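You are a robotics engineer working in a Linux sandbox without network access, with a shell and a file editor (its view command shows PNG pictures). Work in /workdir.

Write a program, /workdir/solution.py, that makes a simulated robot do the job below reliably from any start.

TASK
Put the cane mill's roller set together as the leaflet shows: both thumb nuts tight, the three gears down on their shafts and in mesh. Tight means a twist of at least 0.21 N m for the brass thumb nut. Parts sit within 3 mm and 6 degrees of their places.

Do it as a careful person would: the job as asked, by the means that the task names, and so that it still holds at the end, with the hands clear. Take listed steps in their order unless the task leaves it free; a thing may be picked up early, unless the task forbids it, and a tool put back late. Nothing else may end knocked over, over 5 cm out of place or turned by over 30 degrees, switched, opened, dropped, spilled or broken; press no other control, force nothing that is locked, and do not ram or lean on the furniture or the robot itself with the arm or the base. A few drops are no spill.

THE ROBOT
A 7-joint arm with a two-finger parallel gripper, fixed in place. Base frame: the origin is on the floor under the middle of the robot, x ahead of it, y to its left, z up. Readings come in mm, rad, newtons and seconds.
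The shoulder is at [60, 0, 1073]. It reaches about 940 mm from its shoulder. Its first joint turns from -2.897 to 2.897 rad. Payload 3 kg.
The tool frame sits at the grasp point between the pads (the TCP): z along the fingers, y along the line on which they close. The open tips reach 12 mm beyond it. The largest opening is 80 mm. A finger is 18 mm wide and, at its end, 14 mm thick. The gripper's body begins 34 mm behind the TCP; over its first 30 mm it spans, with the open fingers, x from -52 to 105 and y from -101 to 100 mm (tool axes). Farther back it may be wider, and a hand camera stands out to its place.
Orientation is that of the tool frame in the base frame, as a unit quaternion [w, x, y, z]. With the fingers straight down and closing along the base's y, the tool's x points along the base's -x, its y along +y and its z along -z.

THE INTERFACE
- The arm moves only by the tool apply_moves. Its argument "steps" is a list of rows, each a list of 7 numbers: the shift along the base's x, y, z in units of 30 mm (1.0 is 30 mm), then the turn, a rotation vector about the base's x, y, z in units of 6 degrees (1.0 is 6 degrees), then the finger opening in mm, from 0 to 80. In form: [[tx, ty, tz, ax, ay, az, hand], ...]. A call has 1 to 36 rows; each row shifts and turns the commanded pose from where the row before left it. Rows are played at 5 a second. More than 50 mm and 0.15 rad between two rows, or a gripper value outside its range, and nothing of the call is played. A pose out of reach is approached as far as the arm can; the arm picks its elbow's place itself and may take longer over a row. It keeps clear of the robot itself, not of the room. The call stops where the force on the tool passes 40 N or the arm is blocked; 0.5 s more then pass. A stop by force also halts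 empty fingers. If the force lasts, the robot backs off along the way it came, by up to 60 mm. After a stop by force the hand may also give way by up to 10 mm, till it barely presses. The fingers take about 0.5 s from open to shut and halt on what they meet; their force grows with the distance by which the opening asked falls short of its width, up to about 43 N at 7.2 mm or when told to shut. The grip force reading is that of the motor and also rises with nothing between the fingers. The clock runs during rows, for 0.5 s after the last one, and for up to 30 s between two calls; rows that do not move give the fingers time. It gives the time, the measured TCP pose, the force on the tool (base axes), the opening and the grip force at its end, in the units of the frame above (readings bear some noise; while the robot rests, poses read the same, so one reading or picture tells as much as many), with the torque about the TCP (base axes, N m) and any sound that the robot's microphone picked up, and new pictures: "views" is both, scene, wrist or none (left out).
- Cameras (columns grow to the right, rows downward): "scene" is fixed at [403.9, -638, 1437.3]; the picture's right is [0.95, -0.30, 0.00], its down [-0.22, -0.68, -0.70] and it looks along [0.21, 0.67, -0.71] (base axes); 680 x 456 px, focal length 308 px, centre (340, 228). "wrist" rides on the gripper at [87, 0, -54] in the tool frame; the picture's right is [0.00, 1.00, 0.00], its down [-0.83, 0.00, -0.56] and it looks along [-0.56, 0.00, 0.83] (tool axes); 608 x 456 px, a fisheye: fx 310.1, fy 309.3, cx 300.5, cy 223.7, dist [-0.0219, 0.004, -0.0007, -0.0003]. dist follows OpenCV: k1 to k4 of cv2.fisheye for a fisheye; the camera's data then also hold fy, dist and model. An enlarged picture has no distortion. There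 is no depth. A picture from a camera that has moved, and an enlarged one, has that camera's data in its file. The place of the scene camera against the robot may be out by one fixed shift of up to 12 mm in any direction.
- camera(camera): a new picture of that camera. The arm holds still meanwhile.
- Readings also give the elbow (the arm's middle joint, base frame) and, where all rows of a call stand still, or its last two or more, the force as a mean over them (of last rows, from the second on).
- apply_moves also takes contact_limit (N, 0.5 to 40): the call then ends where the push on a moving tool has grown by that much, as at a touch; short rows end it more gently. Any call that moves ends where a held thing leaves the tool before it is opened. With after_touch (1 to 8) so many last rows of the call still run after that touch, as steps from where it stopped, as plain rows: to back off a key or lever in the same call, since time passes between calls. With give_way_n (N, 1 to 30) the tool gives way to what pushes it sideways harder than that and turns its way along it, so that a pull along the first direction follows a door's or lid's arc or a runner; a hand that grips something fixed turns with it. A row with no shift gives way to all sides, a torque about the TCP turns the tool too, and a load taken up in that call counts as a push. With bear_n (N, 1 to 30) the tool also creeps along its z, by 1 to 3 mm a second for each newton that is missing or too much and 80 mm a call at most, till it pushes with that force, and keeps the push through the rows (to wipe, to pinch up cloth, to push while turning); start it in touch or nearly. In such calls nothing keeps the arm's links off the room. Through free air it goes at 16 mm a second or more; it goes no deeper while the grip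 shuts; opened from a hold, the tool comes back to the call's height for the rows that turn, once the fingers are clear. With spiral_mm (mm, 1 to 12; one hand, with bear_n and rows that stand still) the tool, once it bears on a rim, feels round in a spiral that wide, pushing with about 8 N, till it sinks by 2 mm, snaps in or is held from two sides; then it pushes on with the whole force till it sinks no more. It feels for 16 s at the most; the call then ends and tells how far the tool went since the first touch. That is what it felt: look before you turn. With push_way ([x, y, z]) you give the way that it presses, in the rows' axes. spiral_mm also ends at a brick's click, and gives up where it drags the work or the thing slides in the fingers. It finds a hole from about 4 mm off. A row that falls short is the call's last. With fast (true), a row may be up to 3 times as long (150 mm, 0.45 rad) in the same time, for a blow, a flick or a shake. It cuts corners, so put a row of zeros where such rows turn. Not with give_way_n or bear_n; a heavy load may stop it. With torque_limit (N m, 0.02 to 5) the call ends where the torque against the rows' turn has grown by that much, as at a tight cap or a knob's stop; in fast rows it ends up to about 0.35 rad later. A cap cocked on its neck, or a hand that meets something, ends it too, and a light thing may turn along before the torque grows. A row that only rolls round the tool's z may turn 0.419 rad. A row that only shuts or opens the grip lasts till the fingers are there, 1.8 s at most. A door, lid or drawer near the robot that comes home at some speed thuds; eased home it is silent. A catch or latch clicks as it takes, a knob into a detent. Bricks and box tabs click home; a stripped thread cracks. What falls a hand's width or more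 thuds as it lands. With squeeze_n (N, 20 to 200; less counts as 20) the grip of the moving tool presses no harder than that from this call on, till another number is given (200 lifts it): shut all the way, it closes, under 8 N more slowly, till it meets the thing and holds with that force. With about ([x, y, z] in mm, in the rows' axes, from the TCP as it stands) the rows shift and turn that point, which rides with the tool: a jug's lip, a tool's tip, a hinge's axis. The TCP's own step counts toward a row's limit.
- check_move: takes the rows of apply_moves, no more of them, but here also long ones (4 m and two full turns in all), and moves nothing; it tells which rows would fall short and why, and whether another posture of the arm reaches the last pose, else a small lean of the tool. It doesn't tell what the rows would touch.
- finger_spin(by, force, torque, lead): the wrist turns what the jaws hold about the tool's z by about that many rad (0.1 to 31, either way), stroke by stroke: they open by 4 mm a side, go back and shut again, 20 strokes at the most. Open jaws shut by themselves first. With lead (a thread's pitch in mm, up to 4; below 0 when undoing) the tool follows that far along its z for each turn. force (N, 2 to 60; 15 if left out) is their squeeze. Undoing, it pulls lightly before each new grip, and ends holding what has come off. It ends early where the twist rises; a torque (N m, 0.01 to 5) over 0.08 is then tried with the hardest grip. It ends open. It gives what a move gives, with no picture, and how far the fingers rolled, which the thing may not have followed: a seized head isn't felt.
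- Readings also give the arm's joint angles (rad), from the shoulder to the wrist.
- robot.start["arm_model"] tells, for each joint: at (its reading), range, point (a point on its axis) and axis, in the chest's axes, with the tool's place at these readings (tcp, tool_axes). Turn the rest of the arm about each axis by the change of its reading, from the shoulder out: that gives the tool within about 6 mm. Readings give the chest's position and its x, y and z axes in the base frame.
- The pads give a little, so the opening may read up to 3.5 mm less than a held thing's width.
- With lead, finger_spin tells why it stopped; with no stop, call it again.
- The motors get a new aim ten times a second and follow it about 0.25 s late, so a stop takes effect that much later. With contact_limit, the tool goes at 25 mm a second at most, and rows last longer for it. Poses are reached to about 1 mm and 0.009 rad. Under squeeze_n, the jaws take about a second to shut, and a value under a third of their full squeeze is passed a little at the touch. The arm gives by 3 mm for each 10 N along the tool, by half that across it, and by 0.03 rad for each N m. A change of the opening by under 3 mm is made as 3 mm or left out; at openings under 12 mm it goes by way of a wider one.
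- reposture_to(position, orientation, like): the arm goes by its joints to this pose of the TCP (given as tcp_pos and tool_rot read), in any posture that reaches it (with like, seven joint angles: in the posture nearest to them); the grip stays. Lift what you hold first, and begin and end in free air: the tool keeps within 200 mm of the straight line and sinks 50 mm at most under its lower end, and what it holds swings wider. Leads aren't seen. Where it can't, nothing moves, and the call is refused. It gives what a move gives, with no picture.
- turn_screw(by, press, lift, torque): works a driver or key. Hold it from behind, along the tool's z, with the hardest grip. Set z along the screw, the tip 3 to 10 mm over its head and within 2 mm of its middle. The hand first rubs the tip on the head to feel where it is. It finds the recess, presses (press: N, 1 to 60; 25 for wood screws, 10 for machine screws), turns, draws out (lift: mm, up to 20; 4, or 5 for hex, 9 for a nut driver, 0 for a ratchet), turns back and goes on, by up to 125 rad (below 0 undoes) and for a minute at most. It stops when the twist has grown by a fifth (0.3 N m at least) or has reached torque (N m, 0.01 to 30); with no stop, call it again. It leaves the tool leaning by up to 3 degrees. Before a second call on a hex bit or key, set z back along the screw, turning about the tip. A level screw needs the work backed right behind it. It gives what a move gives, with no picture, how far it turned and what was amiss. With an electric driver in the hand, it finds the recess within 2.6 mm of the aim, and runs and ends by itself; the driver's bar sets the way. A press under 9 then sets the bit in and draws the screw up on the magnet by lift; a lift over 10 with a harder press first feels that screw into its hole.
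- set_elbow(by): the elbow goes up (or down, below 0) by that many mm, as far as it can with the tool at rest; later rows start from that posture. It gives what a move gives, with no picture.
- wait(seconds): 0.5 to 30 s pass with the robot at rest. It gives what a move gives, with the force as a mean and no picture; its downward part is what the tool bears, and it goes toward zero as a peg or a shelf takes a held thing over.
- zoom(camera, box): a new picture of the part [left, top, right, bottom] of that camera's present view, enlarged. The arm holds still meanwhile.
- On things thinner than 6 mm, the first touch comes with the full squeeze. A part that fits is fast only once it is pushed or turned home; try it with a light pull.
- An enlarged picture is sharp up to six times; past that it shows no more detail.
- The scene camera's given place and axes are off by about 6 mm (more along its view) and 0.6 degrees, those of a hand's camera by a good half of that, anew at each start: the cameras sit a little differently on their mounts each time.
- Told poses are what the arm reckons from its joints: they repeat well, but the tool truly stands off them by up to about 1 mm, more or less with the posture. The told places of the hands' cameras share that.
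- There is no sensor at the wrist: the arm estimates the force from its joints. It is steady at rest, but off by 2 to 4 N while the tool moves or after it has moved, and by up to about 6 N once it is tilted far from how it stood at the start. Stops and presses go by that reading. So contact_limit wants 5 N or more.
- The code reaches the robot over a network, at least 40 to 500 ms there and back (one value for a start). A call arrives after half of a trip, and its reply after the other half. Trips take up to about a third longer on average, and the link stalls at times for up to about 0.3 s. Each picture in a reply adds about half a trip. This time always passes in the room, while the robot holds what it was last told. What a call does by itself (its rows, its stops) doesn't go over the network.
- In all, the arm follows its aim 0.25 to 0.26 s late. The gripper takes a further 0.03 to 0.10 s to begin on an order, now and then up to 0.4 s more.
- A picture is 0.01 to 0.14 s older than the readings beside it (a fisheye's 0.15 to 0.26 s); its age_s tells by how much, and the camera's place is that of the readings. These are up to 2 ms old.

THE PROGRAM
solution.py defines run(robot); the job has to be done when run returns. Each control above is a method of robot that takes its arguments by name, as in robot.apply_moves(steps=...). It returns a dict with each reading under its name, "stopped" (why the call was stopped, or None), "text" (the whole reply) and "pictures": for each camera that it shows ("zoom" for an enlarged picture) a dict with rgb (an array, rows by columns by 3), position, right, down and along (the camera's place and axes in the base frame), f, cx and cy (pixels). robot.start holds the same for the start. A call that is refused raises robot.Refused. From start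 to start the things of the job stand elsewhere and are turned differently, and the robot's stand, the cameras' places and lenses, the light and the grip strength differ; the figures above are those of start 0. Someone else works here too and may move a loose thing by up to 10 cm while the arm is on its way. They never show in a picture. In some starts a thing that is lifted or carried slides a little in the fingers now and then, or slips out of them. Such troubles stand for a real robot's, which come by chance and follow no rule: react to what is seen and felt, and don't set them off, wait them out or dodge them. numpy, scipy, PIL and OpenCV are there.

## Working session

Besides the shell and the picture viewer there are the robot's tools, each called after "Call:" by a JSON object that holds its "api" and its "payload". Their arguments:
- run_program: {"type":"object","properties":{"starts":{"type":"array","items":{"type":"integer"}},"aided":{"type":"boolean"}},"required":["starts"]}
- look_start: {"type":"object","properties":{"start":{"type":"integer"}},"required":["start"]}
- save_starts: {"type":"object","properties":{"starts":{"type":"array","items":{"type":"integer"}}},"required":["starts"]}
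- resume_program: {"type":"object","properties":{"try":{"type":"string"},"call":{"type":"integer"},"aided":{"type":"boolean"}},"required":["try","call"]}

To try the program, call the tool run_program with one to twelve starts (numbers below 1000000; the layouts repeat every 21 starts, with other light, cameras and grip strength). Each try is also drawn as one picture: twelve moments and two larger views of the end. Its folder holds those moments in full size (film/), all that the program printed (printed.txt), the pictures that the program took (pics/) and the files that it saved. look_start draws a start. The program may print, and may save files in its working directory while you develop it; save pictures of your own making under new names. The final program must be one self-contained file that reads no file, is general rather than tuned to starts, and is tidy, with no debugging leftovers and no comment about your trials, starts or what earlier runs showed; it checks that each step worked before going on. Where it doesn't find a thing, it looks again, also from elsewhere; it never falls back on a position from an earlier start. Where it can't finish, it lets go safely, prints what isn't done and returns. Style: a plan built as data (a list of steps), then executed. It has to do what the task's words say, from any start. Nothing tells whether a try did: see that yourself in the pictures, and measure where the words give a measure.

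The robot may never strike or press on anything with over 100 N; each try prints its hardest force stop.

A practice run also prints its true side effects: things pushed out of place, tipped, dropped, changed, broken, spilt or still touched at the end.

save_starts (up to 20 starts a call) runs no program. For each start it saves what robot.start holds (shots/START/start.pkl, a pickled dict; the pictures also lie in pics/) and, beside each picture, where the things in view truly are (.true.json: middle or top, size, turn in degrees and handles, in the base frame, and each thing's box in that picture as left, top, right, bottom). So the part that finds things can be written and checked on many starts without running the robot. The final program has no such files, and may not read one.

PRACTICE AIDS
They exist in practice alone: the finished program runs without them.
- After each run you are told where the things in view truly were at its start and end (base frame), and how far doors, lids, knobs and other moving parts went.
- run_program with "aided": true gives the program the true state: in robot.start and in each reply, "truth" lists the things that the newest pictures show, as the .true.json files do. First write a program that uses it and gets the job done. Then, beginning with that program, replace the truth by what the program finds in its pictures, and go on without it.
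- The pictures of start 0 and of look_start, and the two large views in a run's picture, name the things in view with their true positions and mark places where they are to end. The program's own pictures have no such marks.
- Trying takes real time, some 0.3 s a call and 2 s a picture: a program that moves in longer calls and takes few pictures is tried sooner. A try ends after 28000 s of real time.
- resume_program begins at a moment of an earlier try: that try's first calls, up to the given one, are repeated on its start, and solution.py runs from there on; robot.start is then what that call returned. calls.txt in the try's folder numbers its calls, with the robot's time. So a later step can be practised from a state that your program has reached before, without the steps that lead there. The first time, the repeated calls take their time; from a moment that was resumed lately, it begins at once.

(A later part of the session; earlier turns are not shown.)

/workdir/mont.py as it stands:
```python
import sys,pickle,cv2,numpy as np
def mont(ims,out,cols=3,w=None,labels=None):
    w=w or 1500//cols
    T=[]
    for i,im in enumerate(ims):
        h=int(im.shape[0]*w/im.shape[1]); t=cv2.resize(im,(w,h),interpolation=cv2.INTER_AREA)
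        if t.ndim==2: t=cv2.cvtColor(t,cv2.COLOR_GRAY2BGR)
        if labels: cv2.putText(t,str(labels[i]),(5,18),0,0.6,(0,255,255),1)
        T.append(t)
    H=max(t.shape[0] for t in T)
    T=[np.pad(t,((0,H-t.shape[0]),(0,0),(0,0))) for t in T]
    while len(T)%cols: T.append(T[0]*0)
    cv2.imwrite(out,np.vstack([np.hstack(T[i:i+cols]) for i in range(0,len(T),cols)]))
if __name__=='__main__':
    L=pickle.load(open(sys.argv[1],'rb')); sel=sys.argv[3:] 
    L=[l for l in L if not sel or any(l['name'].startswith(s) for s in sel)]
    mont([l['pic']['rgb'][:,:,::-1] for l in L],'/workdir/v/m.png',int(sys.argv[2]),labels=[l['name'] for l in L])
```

```bash
cd /workdir && cat src/50_arm.py src/60_scene.py
```

```text
# ---------------------------------------------------------------- the arm

DOWN = np.diag([-1.0, 1.0, -1.0])
TWIST_RANGE = (-108 * DEG, 198 * DEG)
ARM_LENGTH, FULL_LENGTH, WRIST_BEHIND, WRIST_ASIDE = 714.0, 719.5, 207.0, 88.0


def upright_tool(place, yaw):
    return pose(place, turn(yaw * UP) @ DOWN)


def viewpoint(point, distance, yaw, pitch=0.0):
    """The tool's pose that has a point in the middle of the camera's free view."""
    tool = upright_tool((0, 0, 0), yaw) @ spun(pitch, EY)
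    return shifted(tool, point - carry(tool @ HAND_CAMERA, distance * unit(np.array([0, -0.12, 1]))))


class Arm:
    """Moves the tool by poses and takes pictures with the hand camera."""

    def __init__(self, robot):
        self.robot = robot
        self.shoulder = np.add(robot.start['chest position'], robot.start['arm_model']['point'][1])
        self.lens = robot.start['pictures']['wrist']
        self.mount = np.zeros(6)
        self.read(robot.start)
        self.aim, self.hand = self.tool, min(self.opening, 80.0)

    def read(self, reply):
        w, *xyz = reply['tool_rot']
        self.tool = pose(reply['tcp_pos'], Rotation.from_quat([*xyz, w]).as_matrix())
        self.opening, self.force = reply['opening'], np.array(reply['contact_force'])
        self.reply, self.moved = reply, True
        return reply

    def bearing(self, place):
        return heading(place - self.shoulder)

    def distance(self, place):
        return float(np.linalg.norm((place - self.shoulder)[:2]))

    def attitude(self, tool):
        """The tool's yaw, counted as the wrist has to wind up for it, and its lean in its own axes."""
        lean = swing(-UP, tool[:3, 2])
        bearing = self.bearing(tool[:3, 3] - 150 * tool[:3, 2])
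        middle = bearing + np.mean(TWIST_RANGE)
        yaw = middle + wrap(heading(-lean.T @ tool[:3, 0]) - middle)
        return yaw, turn(-yaw * UP) @ turn_of(lean), yaw - bearing

    def stretch(self, tool):
        """How far from the shoulder the wrist has to be for a pose."""
        along = tool[:3, 2]
        back = tool[:3, 3] - WRIST_BEHIND * along - self.shoulder
        return float(np.linalg.norm(back - WRIST_ASIDE * unit(back - (back @ along) * along)))

    def drawn_in(self, tool, distance=np.inf):
        """The pose moved toward the robot till it is in easy reach and within the distance."""
        while self.stretch(tool) > ARM_LENGTH - 6 or self.distance(tool[:3, 3]) > distance:
            tool = shifted(tool, -3 * level(self.bearing(tool[:3, 3])))
        return tool

    def station(self, bearing, distance, height):
        return upright_tool((*(self.shoulder + distance * level(bearing))[:2], height), bearing)

    def between(self, start, end, stride=45.0, turning=0.135):
        """Poses on the way from start (left out) to end, along an arc round the robot."""
        first, last = (np.r_[self.bearing(tool[:3, 3]), self.distance(tool[:3, 3]), tool[2, 3], np.hstack(
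            self.attitude(tool)[:2])] for tool in (start, end))
        change = last - first
        length = np.linalg.norm(change[:3] * (max(first[1], last[1]), 1, 1))
        count = int(max(1, np.ceil(length / stride), np.ceil(np.linalg.norm(change[3:]) / turning)))
        return [pose((*(self.shoulder + distance * level(bearing))[:2], height), turn(yaw * UP) @ turn(lean) @ DOWN)
                for bearing, distance, height, yaw, *lean in np.linspace(first, last, count + 1)[1:]]

    def rows(self, poses):
        return [[*map(float, (b[:3, 3] - a[:3, 3]) / 30), *map(float, turn_of(b[:3, :3] @ a[:3, :3].T) / (6 * DEG)),
                 float(self.hand)] for a, b in zip([self.aim, *poses], poses)]

    def play(self, poses, **options):
        """Runs through the poses; gives the reason if it was stopped."""
        for first in range(0, len(poses), 36):
            batch = poses[first:first + 36]
            stopped = self.read(self.robot.apply_moves(steps=self.rows(batch), **options))['stopped']
            self.aim = batch[-1]
            if stopped or 'bear_n' in options or 'give_way_n' in options:
                self.aim = self.tool
            if stopped:
                return stopped
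        return None

    def go(self, *targets, stride=45.0, opening=None, **options):
        if opening is not None:
            self.hand = float(np.clip(opening, 0, 80))
        poses = [self.aim]
        for target in targets:
            if not np.allclose(poses[-1], target, atol=1e-6):
                poses += self.between(poses[-1], target, stride)
        return self.play(poses[1:] or poses, **options)

    def miss(self, target):
        return (float(np.linalg.norm(target[:3, 3] - self.tool[:3, 3])),
                float(np.linalg.norm(turn_of(target[:3, :3] @ self.tool[:3, :3].T))))

    def reach(self, *targets, **options):
        """A move through free air that has to arrive."""
        for _ in range(3):
            stopped = self.go(*targets, **options)
            if stopped:
                raise Trouble(f'the arm was stopped: {stopped}')
            shift, angle = self.miss(targets[-1])
            if shift < 1.2 and angle < 0.6 * DEG:
                return
            self.aim, targets = self.tool, targets[-1:]
        if shift > 3 or angle > 2 * DEG:
            raise Trouble('the arm fell short of a pose')

    def set_opening(self, opening, **options):
        self.hand = float(np.clip(opening, 0, 80))
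        return self.play([self.aim], **options)

    def look(self, point, half):
        """An enlarged picture of what lies within `half` mm of a point."""
        lens = self.lens
        local = carry(inverse(self.tool @ HAND_CAMERA), point)
        angle = np.arctan2(np.linalg.norm(local[:2]), local[2])
        size = np.clip(1.1 * half * lens['f'] / np.linalg.norm(local), 45, 200)
        middle = unit(local[:2]) * angle * (1 + lens['dist'][0] * angle ** 2) * lens['f'] + (lens['cx'], lens['cy'])
        middle = np.clip(middle, size, np.array(lens['rgb'].shape[1::-1]) - size)
        return self.zoom([*(middle - size), *(middle + size)])

    def settle(self):
        """Lets the arm come to rest, since a picture is older than the readings beside it."""
        if self.moved:
            self.read(self.robot.wait(seconds=0.5))
            self.moved = False

    def zoom(self, box):
        self.settle()
        picture = self.robot.zoom(camera='wrist', box=[int(edge) for edge in box])['pictures']['zoom']
        camera = np.array([picture[k] for k in ('right', 'down', 'along')]).T
        axes = turn(turn_of(camera @ HAND_CAMERA[:3, :3].T))
        place = (self.tool[:3, 3] + picture['position'] - axes @ HAND_CAMERA[:3, 3]) / 2
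        return View(picture, self.mount, pose(place, axes), self.opening)


# ---------------------------------------------------------------- what stands on the table

SURVEY_BOX = (130, 0, 470, 340)
SURVEY_STEP = 20 * DEG
SURVEYS = (((440, 370, 20 * DEG), (690, 320, 18 * DEG)), ((400, 260, 13 * DEG), (600, 230, 11 * DEG), (770, 230, 9 * DEG)))
TRAVEL_HEIGHT = 165.0
TABLE_DROPS = (330, 300, 360, 270, 390)
STOCK = {LARGE_ROLLER: 1, SMALL_ROLLER: 2, PLATE: 1, NUT: 2, BUSH: 3, LARGE_GEAR: 1, SMALL_GEAR: 2}
SEARCHES = (((PLATE,), 0), (ROLLERS, 0), ((BUSH, NUT), 0), (GEARS, 0), (ROLLERS, 1))


class Part:
    def __init__(self, shape, where):
        self.shape, self.pose = shape, where

    @property
    def middle(self):
        return carry(self.pose, self.shape.middle)

    @property
    def lying(self):
        return tilt(self.pose) > 45 * DEG


class Scene:
    """Everything that the hand camera has shown, and the free space between."""

    def __init__(self, arm):
        self.arm = arm
        self.level = self.frame = self.leaflet = self.corner = None
        self.wall = -np.inf
        self.trays, self.loose, self.fitted, self.held = [], [], [], None

    def find_frame(self):
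        """Looks along the table from above till the frame shows; gives the views taken round it."""
        arm, views = self.arm, {}
        first, height = arm.bearing(arm.tool[:3, 3]), arm.shoulder[2] + 40
        arm.reach(pose((*arm.tool[:2, 3], max(height, arm.tool[2, 3])), arm.tool[:3, :3]))

        def views_from(numbers):
            for number in numbers:
                if number not in views and abs(first + number * SURVEY_STEP) < 2.3:
                    arm.reach(arm.station(first + number * SURVEY_STEP, 420, height))
                    views[number] = arm.zoom(SURVEY_BOX)
            return [views[number] for number in numbers if number in views]

        for drop, middle in itertools.product(TABLE_DROPS, (0, -2, 2, -4, 4, -6, 6)):
            seen = views_from((middle - 1, middle, middle + 1))
            match = frame_in(seen, spots_near(arm.shoulder - drop * UP, 1000, 5))
            if match:
                self.frame, self.level = match.pose, match.pose[2, 3]
                middle = round((arm.bearing(match.pose[:3, 3]) - first) / SURVEY_STEP)
                return views_from(range(middle + 2, middle - 3, -1))
        raise Trouble('the frame was not found')

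    def calibrate(self):
        """Finds how the camera sits on the hand, from the fingertips and from views all round the frame."""
        arm, middle = self.arm, carry(self.frame, (0, 0, 50))
        bearing, near, of_fingers = arm.bearing(middle), [], []
        for twist, pitch, distance in ((0, -15, 330), (-85, 0, 270), (0, 20, 280), (85, 0, 270), (165, 0, 290)):
            tool = arm.drawn_in(viewpoint(middle, distance, bearing + twist * DEG, pitch * DEG))
            if self.room(tool, 40) > 25:
                self.travel(tool, opening=40)
                near.append(arm.look(middle, 120))
                if len(of_fingers) < 4:
                    of_fingers.append(arm.look(carry(arm.tool, (9, 0, 2)), 32))
                    of_fingers[-1].hand = []
        match = fit_mount(self.frame, near, of_fingers)
        if match.share > 0.6:
            self.frame, self.level = levelled(match.pose), match.pose[2, 3]
        return match

    def facing(self, half, step):
        """Turns of a thing whose y leads roughly away from the robot."""
        return [spun(self.arm.bearing(self.frame[:3, 3]) - np.pi / 2 + angle) for angle in span(half, step)]

    def find_corner(self, views):
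        """Finds the table's edges and the wall beside it."""
        starts = [shifted(turned, self.frame[:3, 3]) @ pose((-600, -250, 0)) for turned in self.facing(0.7, 2 * DEG)]
        guess, score = best_of(CORNER, views, starts, square_grid(260, 10), 10)
        if score > 0.3:
            self.corner = locate(CORNER, guess, views, 15, 0.04).pose
            floor = [shifted(self.corner, -self.level * UP) @ pose((x, 0, 0)) for x in range(0, -300, -5)]
            strip = np.outer(np.linspace(-300, -100, 9), EY)
            red = [painted(views, carry(where, strip), 'red') > 0.5 for where in floor]
            self.wall = -5.0 * np.argmax(red) + 15

    def find_leaflet(self, views):
        """Finds the leaflet; as long as it does not show, it is taken to stand right behind the frame."""
        square = self.facing(0, 1)[0] if self.corner is None else self.corner
        self.leaflet = pose(self.frame[:3, 3], square[:3, :3]) @ pose((0, 135, 0))
        spots = spots_near(carry(self.leaflet, (0, 70, 0)), 260, 8)
        for guess, score in hunt(LEAFLET, self.facing(0.7, 2 * DEG), views, spots, 8, 1):
            if score > 0.4:
                self.leaflet = locate(LEAFLET, guess, views, 10, 0.04).pose

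    def find_trays(self, views):
        self.trays, things = [], self.things()
        for shape, contents in zip(TRAYS, ((*ROLLERS, NUT), (*GEARS, BUSH, PLATE))):
            places = [part.middle for part in self.loose if part.shape in contents]
            spots = self.spots(np.mean(places, axis=0), 190, 6, ()) if places else np.zeros((0, 3))
            guesses = hunt(shape, self.facing(0.7, 2.5 * DEG), views, spots, 6, 4, things, eyes=2)
            matches = [locate(shape, guess, views_of(views, guess[:3, 3]), 8, 0.05, blockers=things) for guess, _ in guesses]
            best = max(matches, key=lambda match: match.share, default=None)
            if best and best.share > 0.45:
                self.trays.append((shape, best.pose))

    def spots(self, middle, reach, step, things):
        """Spots on the table round a place that are within reach and free of the things."""
        spots = spots_near(np.r_[middle[:2], self.level], reach, step)
        distance = np.linalg.norm((spots - self.arm.shoulder)[:, :2], axis=1)
        spots = spots[(distance > 280) & (distance < 1000)]
        if self.corner is not None:
            spots = spots[(carry(inverse(self.corner), spots)[:, :2] > 0).all(1)]
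        for shape, where in things:
            spots = spots[shape.gap(carry(inverse(where), spots + 10 * UP)) > 4]
        return spots

    def missing(self, shape):
        known = [part.shape for part in self.loose] + [other for other, _ in self.fitted + self.in_hand(np.eye(4))]
        return STOCK[shape] - known.count(shape)

    def take_stock(self, views, middle, reach):
        """Adds the parts that show round a place and are not known yet."""
        for kind, way in SEARCHES:
            if all(self.missing(shape) <= 0 for shape in kind):
                continue
            things, found = self.things(), []
            for shape in kind:
                rest = rests_of(shape)[way]
                if way == 0 or self.missing(shape) > 0:
                    spots = self.spots(middle, reach, rest.step, things)
                    found += sightings(shape, rest, views, spots, max(self.missing(shape), 0) + 3, things)
            for worth, shape, where in sorted(found, key=lambda sighting: -sighting[0]):
                alone = not any(overlap((shape, where), thing) for thing in self.things())
                if alone and worth > (0.4 if self.missing(shape) > 0 else 0.6):
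                    self.loose.append(Part(shape, where))

    def survey(self, distance, height, step):
        """Views from a row of stations above the table."""
        arm, views = self.arm, []
        bearings = arm.bearing(self.frame[:3, 3]) + span(40 * DEG, step)
        for bearing in bearings[::-1 if arm.bearing(arm.aim[:3, 3]) > bearings.mean() else 1]:
            tool = arm.drawn_in(arm.station(bearing, distance, self.level + height))
            if self.room(tool, 80) > 25:
                self.travel(tool, opening=80)
                views.append(arm.zoom(SURVEY_BOX))
        return views

    def look_round(self, place, distance=300, half=190):
        """Views of a place from three sides."""
        arm, views = self.arm, []
        middle = np.r_[place[:2], self.level + 20]
        for twist in (0, -50 * DEG, 60 * DEG):
            tool = arm.drawn_in(viewpoint(middle, distance, arm.bearing(middle) + twist, 8 * DEG))
            while self.room(tool, 80) < 25 and arm.distance(tool[:3, 3]) > 400:
                tool = arm.drawn_in(shifted(tool, 10 * UP), arm.distance(tool[:3, 3]) - 15)
            self.travel(tool, opening=None if self.held else 80)
            views.append(arm.look(middle, half))
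        return views

    def search(self, shape, near=None):
        """Looks for a kind of part, first round a place and then all over the table, till one more is known."""
        known = self.missing(shape)
        if near is not None:
            self.take_stock(self.look_round(near), near, 200)
        for stations in SURVEYS:
            if self.missing(shape) < known:
                return
            self.take_stock([view for station in stations for view in self.survey(*station)], self.frame[:3, 3], 750)

    # What is where

    def assembly(self):
        return [(FRAME, self.frame)] + [(shape, self.frame @ where) for shape, where in self.fitted]

    def things(self, but=None):
        loose = [(part.shape, part.pose) for part in self.loose if part is not but]
        return [(LEAFLET, self.leaflet)] + self.assembly() + loose

    def in_hand(self, tool):
        return [(self.held.shape, tool @ self.held.pose)] if self.held else []

    def support(self, place):
        """The height of the table or tray at a place."""
        in_tray = any(TRAY_BOTTOM.gap(carry(inverse(where), [(*place[:2], self.level)]))[0] < 2 for _, where in self.trays)
        return self.level + TRAY_FLOOR * in_tray

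    def gaps(self, points, but=None):
        """The least distances of the points from the table, the wall and each known thing near them."""
        gaps = [points[:, 2].min() - self.level]
        if self.corner is not None:
            gaps.append(carry(inverse(self.corner), points)[:, 0].min() - self.wall)
        for shape, where in self.things(but) + self.trays + [(TRAY_BOTTOM, where) for _, where in self.trays]:
            near = points[np.linalg.norm(points - carry(where, shape.middle), axis=1) < shape.size + 50]
            if len(near):
                gaps.append(shape.gap(carry(inverse(where), near)).min())
        return np.array(gaps)

    def hand_gaps(self, tool, opening):
        """The gaps round the fingers, and round the hand less a margin."""
        return np.r_[self.gaps(carry(tool, finger_skin(round(opening)))), self.gaps(carry(tool, HAND_SKIN)) - 2]

    def room(self, tool, opening):
        """How much room the hand and what it holds have in a pose."""
        load = [self.gaps(carry(where, shape.cloud)).min() for shape, where in self.in_hand(tool)]
        return min([self.hand_gaps(tool, opening).min(), *load])

    def travel(self, target, opening=None):
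        """Goes to a pose: straight if it is near and the way is clear, else up, across and down."""
        arm = self.arm
        body = np.vstack([HAND_SKIN[::3], finger_skin(80)[::3], finger_skin(20)[::3],
                          *(carry(where, shape.cloud) for shape, where in self.in_hand(np.eye(4)))])

        def raised(tool):
            return shifted(tool, max(0, self.level + TRAVEL_HEIGHT - carry(tool, body)[:, 2].min()) * UP)

        def margin(way):
            poses = [step for a, b in zip(way, way[1:]) for step in arm.between(a, b, 25, 0.2)]
            if max(map(arm.stretch, poses)) > max(ARM_LENGTH, arm.stretch(way[0]), arm.stretch(way[-1])) + 1:
                return -np.inf
            return min(self.gaps(carry(tool, body)).min() for tool in poses)

        ways = [[arm.aim, target]] if apart(arm.aim, target) < 90 and margin([arm.aim, target]) > 12 else []
        start, end = arm.drawn_in(raised(arm.aim)), arm.drawn_in(raised(target))
        for limit in (np.inf, 650, 560, 470):
            across = arm.between(arm.drawn_in(start, limit), arm.drawn_in(end, limit))
            ways.append([start, arm.drawn_in(start, limit), *map(raised, across), end])
        best = next((way for way in ways if way[0] is arm.aim or margin(way) > 15), None) or max(ways, key=margin)
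        arm.reach(*best, target, opening=opening)
```

```bash
cd /workdir && cat src/70_grips.py c14.py x_dev.py dev.py
```

```text
# ---------------------------------------------------------------- choosing grips

PAD_MIDDLE, PAD_HALF = 3.0, 9.0
Grip = namedtuple('Grip', 'tool width lasting')
# Where a part is taken: the width there, and how near to its foot the fingers may come.
HANDLES = {LARGE_ROLLER: (14, 85), SMALL_ROLLER: (14, 85), PLATE: (10, 8), NUT: (30, 4), BUSH: (32, 7.3),
           LARGE_GEAR: (24, 13.5), SMALL_GEAR: (24, 13.5)}


def grip_at(place, yaw, pitch):
    return upright_tool(place, yaw) @ spun(pitch, EY) @ pose((0, 0, -PAD_MIDDLE))


def grips_of(shape, lying):
    """Poses of the tool in a part's axes.  A lasting grip leaves the part free to be fitted."""
    width, floor = HANDLES[shape]
    at = (0, TAB_Y) if shape is PLATE else (0, 0)
    yaws = (0, np.pi) if shape is PLATE else np.arange(36) * 10 * DEG
    if lying:
        pitches = [side * (np.pi / 2 + angle) for side in (-1, 1) for angle in span(50 * DEG, 10 * DEG)]
        places = [(floor + 11.5, width, True)] + [(height, 2 * shape.radius, False) for height in (50, 38, 26)]
        return [Grip(grip_at((*at, height), yaw, pitch), across, lasting)
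                for height, across, lasting in places for yaw in yaws for pitch in pitches]
    return [Grip(grip_at((*at, floor + PAD_HALF * (np.cos(pitch) + abs(np.sin(pitch)))), yaw, pitch), width, True)
            for yaw in yaws for pitch in span(50 * DEG, 5 * DEG)]


def lean_of(tool):
    return np.pi - tilt(tool)


def awkwardness(arm, tool):
    """What speaks against a pose of the tool, as far as the arm goes."""
    stretch = arm.stretch(tool)
    if lean_of(tool) > 52 * DEG or stretch > FULL_LENGTH:
        return np.inf
    twist = arm.attitude(tool)[2]
    if not TWIST_RANGE[0] <= twist <= TWIST_RANGE[1]:
        return np.inf
    return lean_of(tool) / (8 * DEG) + abs(twist - 20 * DEG) / (90 * DEG) + max(0, stretch - ARM_LENGTH + 6) ** 2 / 25


def crowding(scene, tool, opening):
    """What speaks against a pose of the hand, as far as its neighbours go."""
    gaps = scene.hand_gaps(tool, opening)
    return np.inf if gaps.min() < 0.7 else float((np.maximum(0, 6 - gaps) ** 2).sum() / 5)


def cheapest(scene, options):
    """Of (cost, tool, width, payload) options, the easiest as (cost, payload, opening); None if none will do."""
    best = (np.inf, None, None)
    costs = [cost + awkwardness(scene.arm, tool) for cost, tool, _, _ in options]
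    for index in np.argsort(costs):
        if costs[index] >= best[0]:
            break
        _, tool, width, payload = options[index]
        for spare, risk in ((14, 0), (7, 1.5)):
            total = costs[index] + risk + crowding(scene, tool, width + spare)
            if total < best[0]:
                best = (total, payload, width + spare)
    return best if best[1] is not None else None


def choose_grip(scene, parts, shunned=()):
    """The easiest part to take as (part, grip, opening).  Grips near the shunned tool poses count as harder."""
    options = []
    for part in parts:
        for grip in grips_of(part.shape, part.lying):
            tool = part.pose @ grip.tool
            if lean_of(tool) < 52 * DEG:
                tried = sum(apart(tool, other) < 25 and abs(tool[:3, 1] @ other[:3, 1]) > 0.85 for other in shunned)
                off_middle = 0 if grip.lasting else 8 + abs(grip.tool[2, 3] - 50) / 8
                options.append((3 * tried + off_middle, tool, grip.width, (part, grip)))
    best = cheapest(scene, options)
    if best is None:
        raise Trouble(f'no way to take the {parts[0].shape.name}')
    return (*best[1], best[2])


def choose_goal(scene, goals, width):
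    """Of (cost, pose) goals for the part in hand, the easiest as (pose, opening); None if none will do."""
    best = cheapest(scene, [(cost, goal @ inverse(scene.held.pose), width, goal) for cost, goal in goals])
    return best and best[1:]


def bench_goals(scene, lying):
    """Clear places within easy reach to set the part in hand down, as (cost, pose) goals."""
    arm, shape = scene.arm, scene.held.shape
    rest = pose((0, 0, shape.radius)) @ spun(np.pi / 2, EY) @ pose(-shape.middle) if lying else np.eye(4)
    spots = scene.spots(scene.frame[:3, 3], 560, 20, ())
    if scene.corner is not None:
        spots = spots[(carry(inverse(scene.corner), spots)[:, :2] > 70).all(1)]
    spots = spots[np.abs(np.linalg.norm((spots - arm.shoulder)[:, :2], axis=1) - 560) < 140]
    rooms = np.full(len(spots), 45.0 + shape.size)
    for other, where in scene.things() + scene.trays:
        rooms = np.minimum(rooms, other.gap(carry(inverse(where), spots + 10 * UP)))
    costs = (45 + shape.size - rooms) / 4 + np.linalg.norm((spots - arm.tool[:3, 3])[:, :2], axis=1) / 100
    goals = []
    for index in np.argsort(costs)[:6]:
        place = np.r_[spots[index, :2], scene.support(spots[index])]
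        for turned in all_round(12, rest):
            goal = shifted(turned, place)
            if scene.gaps(carry(shifted(goal, 7 * UP), shape.cloud)).min() > 5:
                goals.append((costs[index], goal))
    return goals
from dev import *
import time
SEATS=[(LARGE_ROLLER,flat(*SHAFTS[0],ROLLER_FOOT))]+[(SMALL_ROLLER,flat(*s,ROLLER_FOOT)) for s in SHAFTS[1:]]+[(PLATE,flat(0,0,POST_TOP))]+[(NUT,flat(*s,POST_TOP+6)) for s in POSTS]+[(BUSH,flat(*s,POST_TOP)) for s in SHAFTS]+[(g,flat(*s,123.3)) for g,s in zip((LARGE_GEAR,SMALL_GEAR,SMALL_GEAR),SHAFTS)]
for s in map(int,sys.argv[1:]):
    sc=stored_scene(s); arm=sc.arm; t0=time.time(); out=[]
    for sh,seat in SEATS:
        P=[p for p in sc.loose if p.shape is sh]; nm=sh.name[0]+sh.name.split()[-1][0]
        try: p,g,op=choose_grip(sc,P)
        except Exception as e: out.append(nm+' NOGRIP'); sc.fitted.append((sh,seat)); continue
        t=p.pose@g.tool; room=np.sort(sc.hand_gaps(t,op)); txt=''
        if lean_of(t)>9*DEG or p.lying or op-g.width<10 or arm.stretch(t)>712: txt+='%s lean%d tw%d d%d sp%d r%.1f%s'%('L' if p.lying else '',lean_of(t)/DEG,arm.attitude(t)[2]/DEG,arm.stretch(t),op-g.width,room[0],'' if g.lasting else ' h%d'%g.tool[2,3])
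        sc.loose.remove(p); sc.held=Part(sh,inverse(g.tool if sh not in ROLLERS else grip_at((0,0,94),0,0))); arm.tool=t
        n=1 if sh is PLATE else 4 if sh in GEARS else 36
        r=choose_goal(sc,[(0,sc.frame@seat@w) for w in all_round(n)],HANDLES[sh][0])
        if r is None: txt+=' NOGOAL'
        else:
            t=r[0]@inverse(sc.held.pose); room=np.sort(sc.hand_gaps(t,r[1]))
            if r[1]-HANDLES[sh][0]<10 or arm.stretch(t)>712 or room[0]<1.2: txt+=' >sp%d d%d r%.1f'%(r[1]-HANDLES[sh][0],arm.stretch(t),room[0])
        if txt: out.append(nm+' '+txt)
        sc.held=None; sc.fitted.append((sh,seat))
    print(s,' | '.join(out),'(%.0fs)'%(time.time()-t0),flush=True)


# ---- dev only
import pickle
np.set_printoptions(precision=2, suppress=True, linewidth=170)
LOG = []
_zoom = Arm.zoom
def _logged_zoom(self, box):
    v = _zoom(self, box)
    v.index = len(LOG)
    LOG.append(dict(jpg=cv2.imencode('.jpg', v.rgb, [1, 97])[1], f=v.focal, c=v.centre + .5, tool=v.tool, opening=self.opening, mount=self.mount.copy(), fits=[], clock=self.reply['clock']))
    return v
Arm.zoom = _logged_zoom
_fit = fit
def fit(shape, start, views, *a, **k):
    m = _fit(shape, start, views, *a, **k)
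    for v in views:
        if hasattr(v, 'index'): LOG[v.index]['fits'].append((shape.name, m.pose, m.share, start))
    return m
def show(w): return '[%.2f %.2f %.2f] yaw %.1f tilt %.1f' % (*w[:3, 3], heading(w[:3, 0]) / DEG, tilt(w) / DEG)
def dump(): pickle.dump(LOG, open('log.pkl', 'wb'))
def run(robot):
    try: go(robot)
    finally: dump()
def resumed(robot):
    if 'arm_model' not in robot.start or 'wrist' not in robot.start.get('pictures',{}):
        r=robot.camera(camera='wrist'); d=dict(robot.start); d.update(r); d.setdefault('arm_model',dict(point=[0,[60,0,0]])); d.setdefault('chest position',[0,0,1073]); robot.start=d
"dev helpers: load the library, draw overlays"
import glob,pickle,sys,os
src=''.join(open(f).read() for f in sorted(glob.glob('/workdir/src/[1-8]*.py')))
exec(compile(src,'lib','exec'))
from mont import mont
np.set_printoptions(precision=2,suppress=True,linewidth=170)
def oldview(l,mount):
    p=l['pic']; A=np.array([p['right'],p['down'],p['along']]).T; R=turn(turn_of(A@HAND_CAMERA[:3,:3].T))
    t=pose((np.array(p['position'])-R@HAND_CAMERA[:3,3]+l['p'])/2,R)
    v=View(p,np.zeros(6) if mount is None else mount,t,l.get('opening',80)); v.name=l['name']; return v
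def overlay(v,items,gain=True):
    im=(np.sqrt(v.rgb[:,:,::-1]/255.)*255).astype(np.uint8).copy()
    for k,(s,w) in enumerate(items):
        P,T=s.edges(w,v.eye); P=P[v.shows(P)]
        for u in v.project(P): cv2.circle(im,(int(u[0]*8),int(u[1]*8)),11,[(0,0,255),(255,0,0),(0,255,255),(255,0,255)][k%4],-1,cv2.LINE_AA,3)
    return im
def show(w): return '[%.2f %.2f %.2f] yaw %.1f tilt %.1f'%(*w[:3,3],heading(w[:3,0])/DEG,tilt(w)/DEG)
SHAPES={s.name:s for s in globals().values() if isinstance(s,Shape)}
def loadlog(d):
    out=[]
    for i,l in enumerate(pickle.load(open(d+'/log.pkl','rb'))):
        c=l['tool']@HAND_CAMERA
        v=View(dict(rgb=cv2.imdecode(l['jpg'],1),f=l['f'],cx=l['c'][0],cy=l['c'][1],position=c[:3,3]),l['mount'],l['tool'],l['opening'])
        v.l=l; v.name=str(i); out.append(v)
    return out
def oldsurvey(s):
    L=pickle.load(open('/workdir/runs/%s_start%d/log.pkl'%('008' if s<10 else '009',s),'rb'))
    T={}
    for l in L:
        for t in l['truth'] or []: T[(t['name'],tuple(np.round(np.array(t['centre'])/8)))]=t
    return [oldview(l,None) for l in L if l['name'][0]=='z'],list(T.values())
ALL=[s for s in range(20) if s!=12]
def survey(s):
    d='/workdir/runs/%s_start%d'%('019' if s in (1,8) or s>=10 else '018',s)
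    V=loadlog(d); S=pickle.load(open(d+'/survey.pkl','rb')); mount=S['mount'].copy()
    for v in V: v.mount=mount
    if '018' in d:
        c='/workdir/runs/018_start%d/recal.pkl'%s
        if not os.path.exists(c):
            cal=[v for v in V if v.l['opening']<60]; fing=cal[1:8:2][:4]; near=[v for v in cal if v not in fing]
            for v in fing: v.hand=[]
            mount[:]=0; m=fit_mount(S['frame'],near,fing); print(s,show(m.pose),m.share); pickle.dump((mount,levelled(m.pose)),open(c,'wb'))
        mount[:],S['frame']=pickle.load(open(c,'rb'))
    T={}
    for t in S['truth']:
        if not any(n==t['name'] and np.linalg.norm(np.subtract(t['centre'],x['centre']))<8 for (n,_),x in T.items()): T[(t['name'],len(T))]=t
    S['truth']=list(T.values()); S['inner']=[V[i] for i in S['inner']]; S['outer']=[V[i] for i in S['outer']]; S['all']=V; S['mount']=mount
    return S
def fake_scene(S):
    arm=Arm.__new__(Arm); arm.shoulder=S['shoulder']; arm.mount=S['mount']; sc=Scene(arm); sc.frame=S['frame']; sc.level=sc.frame[2,3]; sc.corner=S['corner']; sc.wall=S['wall']; return sc
def stored_scene(s):
    D=pickle.load(open('/workdir/sc/%d.pkl'%s,'rb')); sc=fake_scene(dict(D,mount=np.zeros(6))); sc.leaflet=D['leaflet']
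    sc.loose=[Part(SHAPES[n],w) for n,w in D['loose']]; sc.trays=[([t for t in TRAYS if t.name==n][0],w) for n,w in D['trays']]; return sc
```

```bash
cd /workdir && cat x1.py | head -150; echo ------; cat x2.py; echo -----; cat x3.py; echo ----; cat x4.py; echo ----; cat x5.py; cat c13.py; cat vw.py
```

```text
def run(robot):
    try: go(robot)
    finally: dump()
def go(robot):
    arm=Arm(robot); T=robot.start['truth']
    def tr(name):
        return [flat(*t['centre'][:2],t['foot_top_z'][0],t['yaw']*DEG) for t in T if t['name']==name]
    def st(tag,r=None): print('   ',tag,arm.tool[:3,3],'F',arm.force,'M',arm.reply['moment'],'op',arm.opening,arm.reply['finger_force'],r or '',arm.reply.get('sound',''))
    def at(t,z): return pose((*t[:2,3],z),t[:3,:3])
    def travel(t,z,**k): arm.reach(at(arm.aim,max(z,arm.aim[2,3])),at(t,z),t,**k)
    F=tr('cane mill frame')[0]; c=carry(F,(0,0,50)); az=arm.bearing(c); views=[]
    for yaw,pitch,d,off in[(0,20,300,0),(-80,0,260,40),(-20,0,250,-60),(40,15,330,60),(100,0,260,-30),(175,0,260,0)]:
        R=turn((az+yaw*DEG)*UP)@DOWN@turn(EY*pitch*DEG); cam=R@HAND_CAMERA[:3,:3]
        t=pose(c-cam[:,2]*d+cam[:,0]*off-R@HAND_CAMERA[:3,3],R)
        if yaw==175: t=pose(c+[0,0,170]+level(az)*30,R)
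        arm.reach(t); views+=[arm.look(c,115),arm.look(carry(F,(0,0,33)),55)]
    ms=[locate(FRAME,F,[v],8,.03) for v in views[::2]]; print([round(m.share,2) for m in ms])
    m=fit(FRAME,F,views,reach=6,mount=arm.mount); m=fit(FRAME,m.pose,views,reach=1,mount=arm.mount); F=m.pose
    print('frame',show(F),m.share,arm.mount[:3],arm.mount[3:]/DEG)
    def yawopt(p,base,period,pref=0):
        b=arm.bearing(p); return b+pref+wrap(base-b-pref,period)
    def pick(shape,guess,height,width,yawfn,zs,mid,half,off=(0,0),squeeze=200):
        p=carry(guess,(*off,height)); t=upright_tool(p,yawfn(guess))
        travel(shifted(t,UP*55),zs,opening=width+14)
        v=arm.look(carry(guess,(0,0,mid)),half); m=locate(shape,guess,[v],6,.2); print(shape.name,'far',show(m.pose),round(m.share,2))
        t=upright_tool(carry(m.pose,(*off,height)),yawfn(m.pose)); arm.reach(shifted(t,UP*24))
        v2=arm.look(carry(guess,(0,0,mid)),half); m=fit(shape,m.pose,[v,v2]); print('   near',show(m.pose),round(m.share,2))
        t=upright_tool(carry(m.pose,(*off,height)),yawfn(m.pose))
        st('down',arm.go(t,contact_limit=8)); st('shut',arm.set_opening(0,squeeze_n=squeeze)); H=inverse(arm.tool)@m.pose
        arm.reach(shifted(arm.aim,UP*30),stride=15); st('lift'); arm.read(robot.wait(seconds=1)); st('weight')
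        return inhand(shape,H,mid,half)
    def inhand(shape,H,mid,half):
        v=arm.look(carry(arm.tool@H,(0,0,mid)),half); m=fit(shape,v.tool@H,[v],(3,.3,2,.01,.1,.05),2,axes=v.tool[:3,:3]); H2=inverse(v.tool)@m.pose
        print('   inhand',H2[:3,3],'was',H[:3,3],'rot',turn_of(H2[:3,:3]@H[:3,:3].T)/DEG,round(m.share,2)); return H2
    def seeframe(F,block=()):
        v=arm.look(carry(F,(0,0,60)),110); m=fit(FRAME,F,[v],(5,5,.3,.002,.002,.02),2,block); print('   frame',show(m.pose),round(m.share,2)); return m.pose
    placed=[]
    for shape,g,s in zip([LARGE_ROLLER,SMALL_ROLLER,SMALL_ROLLER],tr('large mill roller')+tr('small mill roller'),SHAFTS):
        H=pick(shape,g,115,10,lambda w:yawopt(w[:3,3],heading(w[:3,0]),np.pi/2),1020,75,60)
        p=carry(F,(*s,ROLLER_FOOT)); goal=min([flat(*p,heading(F[:3,0])+k*np.pi/2) for k in range(4)],key=lambda w:abs(arm.attitude(w@inverse(H))[2]))
        travel(at(goal@inverse(H),1015),1015); F=seeframe(F,placed+[(shape,arm.tool@H)])
        goal=pose(carry(F,(*s,ROLLER_FOOT)),goal[:3,:3])
        arm.reach(shifted(goal@inverse(H),UP*20),stride=20); H=inhand(shape,H,55,60); t=goal@inverse(H)
        arm.reach(shifted(t,UP*16)); print('   err',(arm.tool@H)[:3,3]-goal[:3,3])
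        st('insert',arm.go(shifted(t,-UP*6),contact_limit=8,stride=4)); print('   foot',(arm.tool@H)[:3,3]-goal[:3,3])
        if (arm.tool@H)[2,3]-goal[2,3]>6:
            st('spiral',arm.play([arm.aim]*2,bear_n=8,spiral_mm=3)); print(arm.reply['text'][:400]); print('   foot',(arm.tool@H)[:3,3]-goal[:3,3])
        st('open',arm.set_opening(24)); arm.reach(shifted(arm.aim,UP*45))
        v=arm.look(carry(goal,(0,0,85)),50); m=fit(shape,goal,[v],(2,2,5,.03,.03,.1),3,placed); print('   placed',show(m.pose),m.pose[:3,3]-goal[:3,3],round(m.share,2)); placed.append((shape,m.pose))
    g=tr('bearing plate')[0]; g=g@pose((0,2,0))
    H=pick(PLATE,g,20,10,lambda w:yawopt(w[:3,3],heading(w[:3,0]),np.pi,45*DEG),940,6,125,(0,TAB_Y))
    goal=F@pose((0,0,POST_TOP)); t=goal@inverse(H); print('twist',arm.attitude(t)[2]/DEG)
    travel(shifted(t,UP*60),930); F=seeframe(F,placed+[(PLATE,arm.tool@H)]); goal=F@pose((0,0,POST_TOP))
    arm.reach(shifted(goal@inverse(H),UP*19),stride=10); H=inhand(PLATE,H,6,125); t=goal@inverse(H); arm.reach(shifted(t,UP*17))
    arm.look(carry(F,(90,0,120)),20); arm.look(carry(F,(-90,0,120)),20)
    st('insert',arm.go(shifted(t,-UP*3),contact_limit=8,stride=4)); print('   foot',(arm.tool@H)[:3,3]-goal[:3,3]); inhand(PLATE,H,6,125)
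    st('open',arm.set_opening(24)); arm.reach(shifted(arm.aim,UP*70))
    v=arm.look(goal[:3,3],125); m=fit(PLATE,goal,[v],FREE,3,placed); print('   placed',show(m.pose),m.pose[:3,3]-goal[:3,3],round(m.share,2))
    for g,s in zip(tr('brass thumb nut'),POSTS):
        H=pick(NUT,g,17,30,lambda w:arm.bearing(w[:3,3]),930,12,25)
        p=carry(F,(*s,POST_TOP+6)); t=upright_tool(p,arm.bearing(p)); t=shifted(t,p-(t@H)[:3,3])
        travel(shifted(t,UP*25),930); arm.look(carry(F,(*s,125)),35); H=inhand(NUT,H,12,25); t=shifted(t,p-(t@H)[:3,3]); arm.reach(shifted(t,UP*11))
        st('touch',arm.go(t,contact_limit=6,stride=3)); print('   foot',(arm.tool@H)[:3,3]-p)
        for k in range(3):
            r=arm.read(robot.finger_spin(by=31,torque=.3,lead=1.25)); arm.aim=arm.tool; arm.hand=arm.opening
            print({k:v for k,v in r.items() if k not in('text','pictures','truth','joint angles','elbow','chest position','chest axes')})
            if r['stopped'] or 'twist' in r['text'] or 'tight' in r['text']: break
        arm.set_opening(44); arm.reach(shifted(arm.aim,UP*40)); v=arm.look(p,30); m=locate(NUT,flat(*p),[v],2,freedom=(.3,.3,5,.01,.01,1),heights=range(0,8)); print('   placed',m.pose[:3,3]-p,m.share)
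------
def go(robot):
    arm=Arm(robot); T=robot.start['truth']; S=[]
    def st(tag,r=None): print('   ',tag,arm.tool[:3,3],'F',arm.force,'M',arm.reply['moment'],'op',arm.opening,arm.reply['finger_force'],r or '',arm.reply.get('sound',''))
    sv=View(robot.start['pictures']['scene'])
    def scene(p,half):
        u=sv.project(p); s=half*sv.scale(p)
        pic=robot.zoom(camera='scene',box=[int(max(0,u[0]-s)),int(max(0,u[1]-s)),int(min(679,u[0]+s)),int(min(455,u[1]+s))])['pictures']['zoom']; S.append((pic,arm.tool,arm.opening)); pickle.dump(S,open('scene.pkl','wb'))
    t=[t for t in T if t['name']=='cane mill frame'][0]; F=flat(*t['centre'][:2],740,t['yaw']*DEG); c=carry(F,(0,0,50)); az=arm.bearing(c); views=[]
    for yaw,pitch,d,off in[(0,20,300,0),(-80,0,260,40),(40,15,330,60),(100,0,260,-30)]:
        R=turn((az+yaw*DEG)*UP)@DOWN@turn(EY*pitch*DEG); cam=R@HAND_CAMERA[:3,:3]
        arm.reach(pose(c-cam[:,2]*d+cam[:,0]*off-R@HAND_CAMERA[:3,3],R)); views+=[arm.look(c,115)]
    m=fit(FRAME,F,views,reach=6,mount=arm.mount); m=fit(FRAME,m.pose,views,reach=1,mount=arm.mount); print('frame',show(m.pose),m.share,arm.mount[:3],arm.mount[3:]/DEG)
    # hand pictures: tool z across the scene camera's line of sight
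    p=arm.shoulder+level(az)*480+UP*30; 
    for k in range(4):
        yaw=heading(p-sv.eye)+k*np.pi/2; arm.reach(upright_tool(p,yaw)); scene(p+UP*90,170)
    g=np.array([t for t in T if t['name']=='large mill roller'][0]['centre']); b=arm.bearing(g)
    arm.reach(upright_tool(g+UP*170+level(b)*20,b)); v=arm.look(g,90)
    sh=LARGE_ROLLER; lie=lambda a: pose(g,turn(UP*a)@turn(EY*np.pi/2))@pose((0,0,-59.5))
    w,s=best_of(sh,[v],[lie(a) for a in np.arange(0,360,5)*DEG],square_grid(8,2),2); m=fit(sh,w,[v],(5,5,1,.02,.02,.2),3); print(show(m.pose),s,m.share); w=m.pose
    ax=w[:3,2]
    def inhand(H):
        v=arm.look(carry(arm.tool@H,(0,0,60)),75); h=carry(H,(0,0,93))
        st_=[v.tool@pose(h)@spun(a,EY)@pose(-h)@H for a in np.arange(-100,101,2)*DEG]
        w,s=best_of(sh,[v],st_,square_grid(4,2),2); m=fit(sh,w,[v],(3,1,3,.03,.1,.03),3,axes=v.tool[:3,:3]); H2=inverse(v.tool)@m.pose
        print('   inhand grasp pt',carry(H2,(0,0,93)),'axis',H2[:3,2],'tilt',tilt(m.pose)/DEG,round(s,2),round(m.share,2)); return H2
    P=carry(w,(0,0,93))+UP*3; t=upright_tool(P,heading(ax)+np.pi)   # camera over the shaft's end
    print('twist',arm.attitude(t)[2]/DEG)
    arm.reach(shifted(t,UP*60),opening=30); st('down',arm.go(t,contact_limit=8)); st('shut',arm.set_opening(0,squeeze_n=200)); H=inverse(arm.tool)@w
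    for k in range(2):
        arm.reach(shifted(arm.aim,UP*15),stride=8); st('lift'); H=inhand(H)
    arm.reach(shifted(arm.aim,UP*90),stride=10); st('lift'); H=inhand(H); arm.read(robot.wait(seconds=5)); H=inhand(H); scene(arm.tool[:3,3],150)
    st('soft',arm.set_opening(0,squeeze_n=20)); arm.read(robot.wait(seconds=2)); st('w'); H=inhand(H);  arm.read(robot.wait(seconds=10)); H=inhand(H); scene(arm.tool[:3,3],150)
    st('hard',arm.set_opening(0,squeeze_n=200))
    cur=arm.tool@H; R=swing(cur[:3,2],UP); t=pose(arm.aim[:3,3],R@arm.aim[:3,:3]); print('tool tilt',np.arccos(-t[2,2])/DEG)
    if -t[2,2]>.6:
        arm.reach(t); H=inhand(H); cur=arm.tool@H; arm.reach(pose(arm.aim[:3,3],swing(cur[:3,2],UP)@arm.aim[:3,:3])); H=inhand(H)
        st('set',arm.go(shifted(arm.aim,UP*(736-(arm.tool@H)[2,3])),contact_limit=6)); H=inhand(H); st('open',arm.set_opening(30)); arm.reach(arm.aim@pose((0,0,-50))); scene(arm.tool[:3,3],150)
-----
def go(robot):
    resumed(robot); arm=Arm(robot); arm.mount[:]=[-3.78,.24,-1.03,.03*DEG,.25*DEG,-.4*DEG]
    def st(tag,r=None): print('   ',tag,arm.tool[:3,3],'F',arm.force,'M',arm.reply['moment'],'op',arm.opening,arm.reply['finger_force'],(r or '')[:60],arm.reply.get('sound',''))
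    def at(t,z): return pose((*t[:2,3],z),t[:3,:3])
    def travel(t,z,**k): arm.reach(at(arm.aim,max(z,arm.aim[2,3])),at(t,z),t,**k)
    az=arm.bearing(arm.tool[:3,3])
    P=flat(467.6,459,848.2,-111.5*DEG)
    def pick(shape,guess,height,width,yaw,mid,half):
        t=upright_tool(carry(guess,(0,0,height)),yaw); travel(shifted(t,UP*55),930,opening=width+14)
        v=arm.look(carry(guess,(0,0,mid)),half); m=locate(shape,guess,[v],6,1); print(shape.name,'far',show(m.pose),round(m.share,2))
        t=upright_tool(carry(m.pose,(0,0,height)),yaw); arm.reach(shifted(t,UP*24))
        v2=arm.look(carry(guess,(0,0,mid)),half); m=fit(shape,m.pose,[v,v2]); print('   near',show(m.pose),round(m.share,2))
        t=upright_tool(carry(m.pose,(0,0,height)),yaw)
        st('down',arm.go(t,contact_limit=8)); st('shut',arm.set_opening(0,squeeze_n=200)); H=inverse(arm.tool)@m.pose
        arm.reach(shifted(arm.aim,UP*30),stride=15); return inhand(shape,H,mid,half)
    def inhand(shape,H,mid,half):
        v=arm.look(carry(arm.tool@H,(0,0,mid)),half); m=fit(shape,v.tool@H,[v],(3,.3,1,.01,.05,.05),2,axes=v.tool[:3,:3]); H2=inverse(v.tool)@m.pose
        print('   inhand',H2[:3,3],'was',H[:3,3],'rot',turn_of(H2[:3,:3]@H[:3,:3].T)/DEG,round(m.share,2)); return H2
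    fy=heading(P[:3,0])+np.pi
    for g,s,yaw in zip([(593,248),(644,183),(745,164)],SHAFTS,(fy-np.pi/2,fy-45*DEG,fy+45*DEG)):
        g=flat(*g,744); H=pick(BUSH,g,19.5,32,arm.bearing(g[:3,3]),10,25)
        def tool(): p=carry(P,(*s,0)); t=upright_tool(p,yaw); return shifted(t,p-(t@H)[:3,3])
        travel(shifted(tool(),UP*45),940); v=arm.look(carry(P,(*s,6)),100); m=fit(PLATE,P,[v],(3,3,1,.005,.005,.02),2,[(BUSH,arm.tool@H)]); P=m.pose; print('   plate',show(P),m.share)
        H=inhand(BUSH,H,10,25); arm.reach(shifted(tool(),UP*37)); st('insert',arm.go(shifted(tool(),-UP*4),contact_limit=8,stride=4)); print('   foot',(arm.tool@H)[:3,3]-carry(P,(*s,0)))
        if (arm.tool@H)[2,3]-P[2,3]>1.5:
            arm.look(carry(arm.tool@H,(0,0,6)),30); st('spiral',arm.play([arm.aim]*2,bear_n=20,spiral_mm=2)); print(arm.reply['text'][:300]); print('   foot',(arm.tool@H)[:3,3]-carry(P,(*s,0)))
        inhand(BUSH,H,10,25); st('open',arm.set_opening(40)); arm.reach(shifted(arm.aim,UP*45))
        v=arm.look(carry(P,(*s,15)),30); m=fit(BUSH,P@pose((*s,0)),[v],(.5,.5,5,.01,.01,.1),3); print('   placed',m.pose[:3,3]-carry(P,(*s,0)),round(m.share,2))
    big=None
    for shape,rs,g,s in zip([LARGE_GEAR,SMALL_GEAR,SMALL_GEAR],[LARGE_ROLLER,SMALL_ROLLER,SMALL_ROLLER],[(575,150),(513,213),(637,88)],SHAFTS):
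        g=flat(*g,744); H=pick(shape,g,25.5,24,arm.bearing(g[:3,3]),15,40)
        p=carry(P,(*s,ROLLER_FOOT-POST_TOP)); b=arm.bearing(p); travel(upright_tool(p+UP*190,b),950)
        v=arm.look(p+UP*112,16); m=locate(rs,flat(*p),[v],2,1,blockers=[(PLATE,P),(BUSH,P@pose((*s,0))),(shape,arm.tool@H)]); print('   shaft',show(m.pose),m.pose[:3,3]-p,m.share,m.count)
        goal=min([flat(*p[:2],P[2,3]+14,heading(m.pose[:3,0])+k*np.pi/2) for k in range(4)],key=lambda w:abs(arm.attitude(w@inverse(H))[2]))
        arm.reach(shifted(goal@inverse(H),UP*26)); H=inhand(shape,H,15,40); arm.reach(shifted(goal@inverse(H),UP*23))
        if big is not None:
            st('square',arm.go(shifted(goal@inverse(H),UP*13.5),contact_limit=8,stride=4)); print('   foot',(arm.tool@H)[:3,3]-goal[:3,3])
            line=heading(goal[:3,3]-big[:3,3]); want=line+np.pi+np.pi/12-wrap(heading(big[:3,0])-line,np.pi/8)*16/12
            d=wrap(want-heading(goal[:3,0]),np.pi/6); print('   mesh turn',d/DEG); goal=goal@spun(d); arm.reach(shifted(goal@inverse(H),UP*13.5)); st('turned'); arm.look(goal[:3,3]+UP*15,70)
        st('insert',arm.go(shifted(goal@inverse(H),-UP*4),contact_limit=8,stride=4)); print('   foot',(arm.tool@H)[:3,3]-goal[:3,3])
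        inhand(shape,H,15,40); st('open',arm.set_opening(32)); arm.reach(shifted(arm.aim,UP*45))
        v=arm.look(goal[:3,3]+UP*12,70); m=fit(shape,goal,[v],(1,1,5,.01,.01,.1),3); print('   placed',show(m.pose),m.pose[:3,3]-goal[:3,3],round(m.share,2))
        if big is None: big=m.pose
    # how much twist does a nut bear?
    p=carry(P,(90,0,23)); t=upright_tool(p,arm.bearing(p)); travel(shifted(t,UP*60),940,opening=40); arm.look(p,80)
----
def go(robot):
    resumed(robot); arm=Arm(robot); arm.mount[:]=[-3.78,.24,-1.03,.03*DEG,.25*DEG,-.4*DEG]; arm.hand=40
    p=np.array([498.7,542.9,854.5]); b=arm.bearing(p); arm.reach(upright_tool(p+UP*55,b+100*DEG)); v=arm.look(p+UP*12,25); m=locate(NUT,flat(*p),[v],3); print(show(m.pose),m.share)
    arm.go(pose(m.pose[:3,3]+UP*18,arm.aim[:3,:3]),contact_limit=8)
    for t in (.2,.25,.3,.35,.4,.5,.6,.8,1.0):
        arm.set_opening(0,squeeze_n=200); y0=heading(arm.tool[:3,0]); m0=arm.reply['moment'][2]
        s=arm.play([arm.aim@spun(k*1.5*DEG) for k in range(1,15)],torque_limit=t); r=arm.reply
        print(t,(s or '')[:70],'turned %.1f'%(wrap(heading(arm.tool[:3,0])-y0)/DEG),m0,r['moment'],r.get('sound'),r['opening'],r['finger_force'],r['clock'])
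        arm.set_opening(38); tr=[x for x in robot.zoom(camera='wrist',box=[200,200,400,400]).get('truth',[]) if 'nut' in x['name']]; print('     ',[(x['centre'],x['yaw']) for x in tr])
----
def go(robot):
    import time
    t0=time.process_time(); arm=Arm(robot); sc=Scene(arm); TR=[]; z=robot.zoom
    def zz(**k):
        r=z(**k); TR.extend(r.get('truth') or []); return r
    robot.zoom=zz
    V=sc.find_frame(); print('frame',show(sc.frame),len(LOG),'%.1f'%(time.process_time()-t0)); sc.find_surroundings(V)
    m=sc.calibrate(); print('cal',show(sc.frame),round(m.share,2),arm.mount[:3],arm.mount[3:]/DEG,'wall',sc.wall,sc.leaflet is not None,sc.corner is not None,'%.1f'%(time.process_time()-t0))
    V2=sc.far_views()
    pickle.dump(dict(truth=TR,inner=[v.index for v in V],outer=[v.index for v in V2],mount=arm.mount,frame=sc.frame,leaflet=sc.leaflet,corner=sc.corner,wall=sc.wall,shoulder=arm.shoulder),open('survey.pkl','wb'))
from c7 import *
for s in map(int,sys.argv[1:]):
    S=survey(s); views=S['inner']+S['outer']; t0=time.time(); sc=fake_scene(S); sc.find_corner(S['inner']); sc.find_leaflet(views); sc.take_stock(views,sc.frame[:3,3],680); t1=time.time(); sc.find_trays(views)
    lt=[t for t in S['truth'] if t['name']=='leaflet']
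    tr=[(sh.name[:4],round(min(np.linalg.norm(w[:2,3]-t['centre'][:2]) for t in S['truth'] if t['name']==sh.name))) for sh,w in sc.trays]
    print(s,'missing',{k.name:sc.missing(k) for k in STOCK if sc.missing(k)},'bad',[(p.shape.name,round(err(S,p.shape,p.pose)),p.middle.round()) for p in sc.loose if err(S,p.shape,p.pose)>3.5],tr,'leaf',[round(np.linalg.norm(carry(sc.leaflet,(0,97,0))[:2]-t['centre'][:2])) for t in lt[:1]],'%.0f+%.0f'%(t1-t0,time.time()-t1),flush=True)
    pickle.dump(dict(loose=[(p.shape.name,p.pose) for p in sc.loose],trays=[(a.name,b) for a,b in sc.trays],leaflet=sc.leaflet,corner=sc.corner,wall=sc.wall,frame=sc.frame,shoulder=S['shoulder']),open('sc/%d.pkl'%s,'wb'))
"vw.py rundir cols idx... : logged views with their last fits"
from dev import *
V=loadlog(sys.argv[1]); idx=[]
for a in sys.argv[3:]:
    idx+=list(range(int(a.split(':')[0]),int(a.split(':')[1] or len(V)))) if ':' in a else [int(a)]
ims=[];lab=[]
for i in idx:
    v=V[i]; F={}
    for n,w,s,_ in v.l['fits']:
        if n in SHAPES: F[(n,tuple((w[:2,3]/25).round()))]=(SHAPES[n],w,s)
    ims.append(overlay(v,[f[:2] for f in F.values()][-6:])); lab.append('%d t%d '%(i,v.l['clock'])+' '.join('%.2f'%f[2] for f in list(F.values())[-6:]))
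c=int(sys.argv[2]); mont(ims,'/workdir/v/m.png',c,min(608,1400//c),lab)
```

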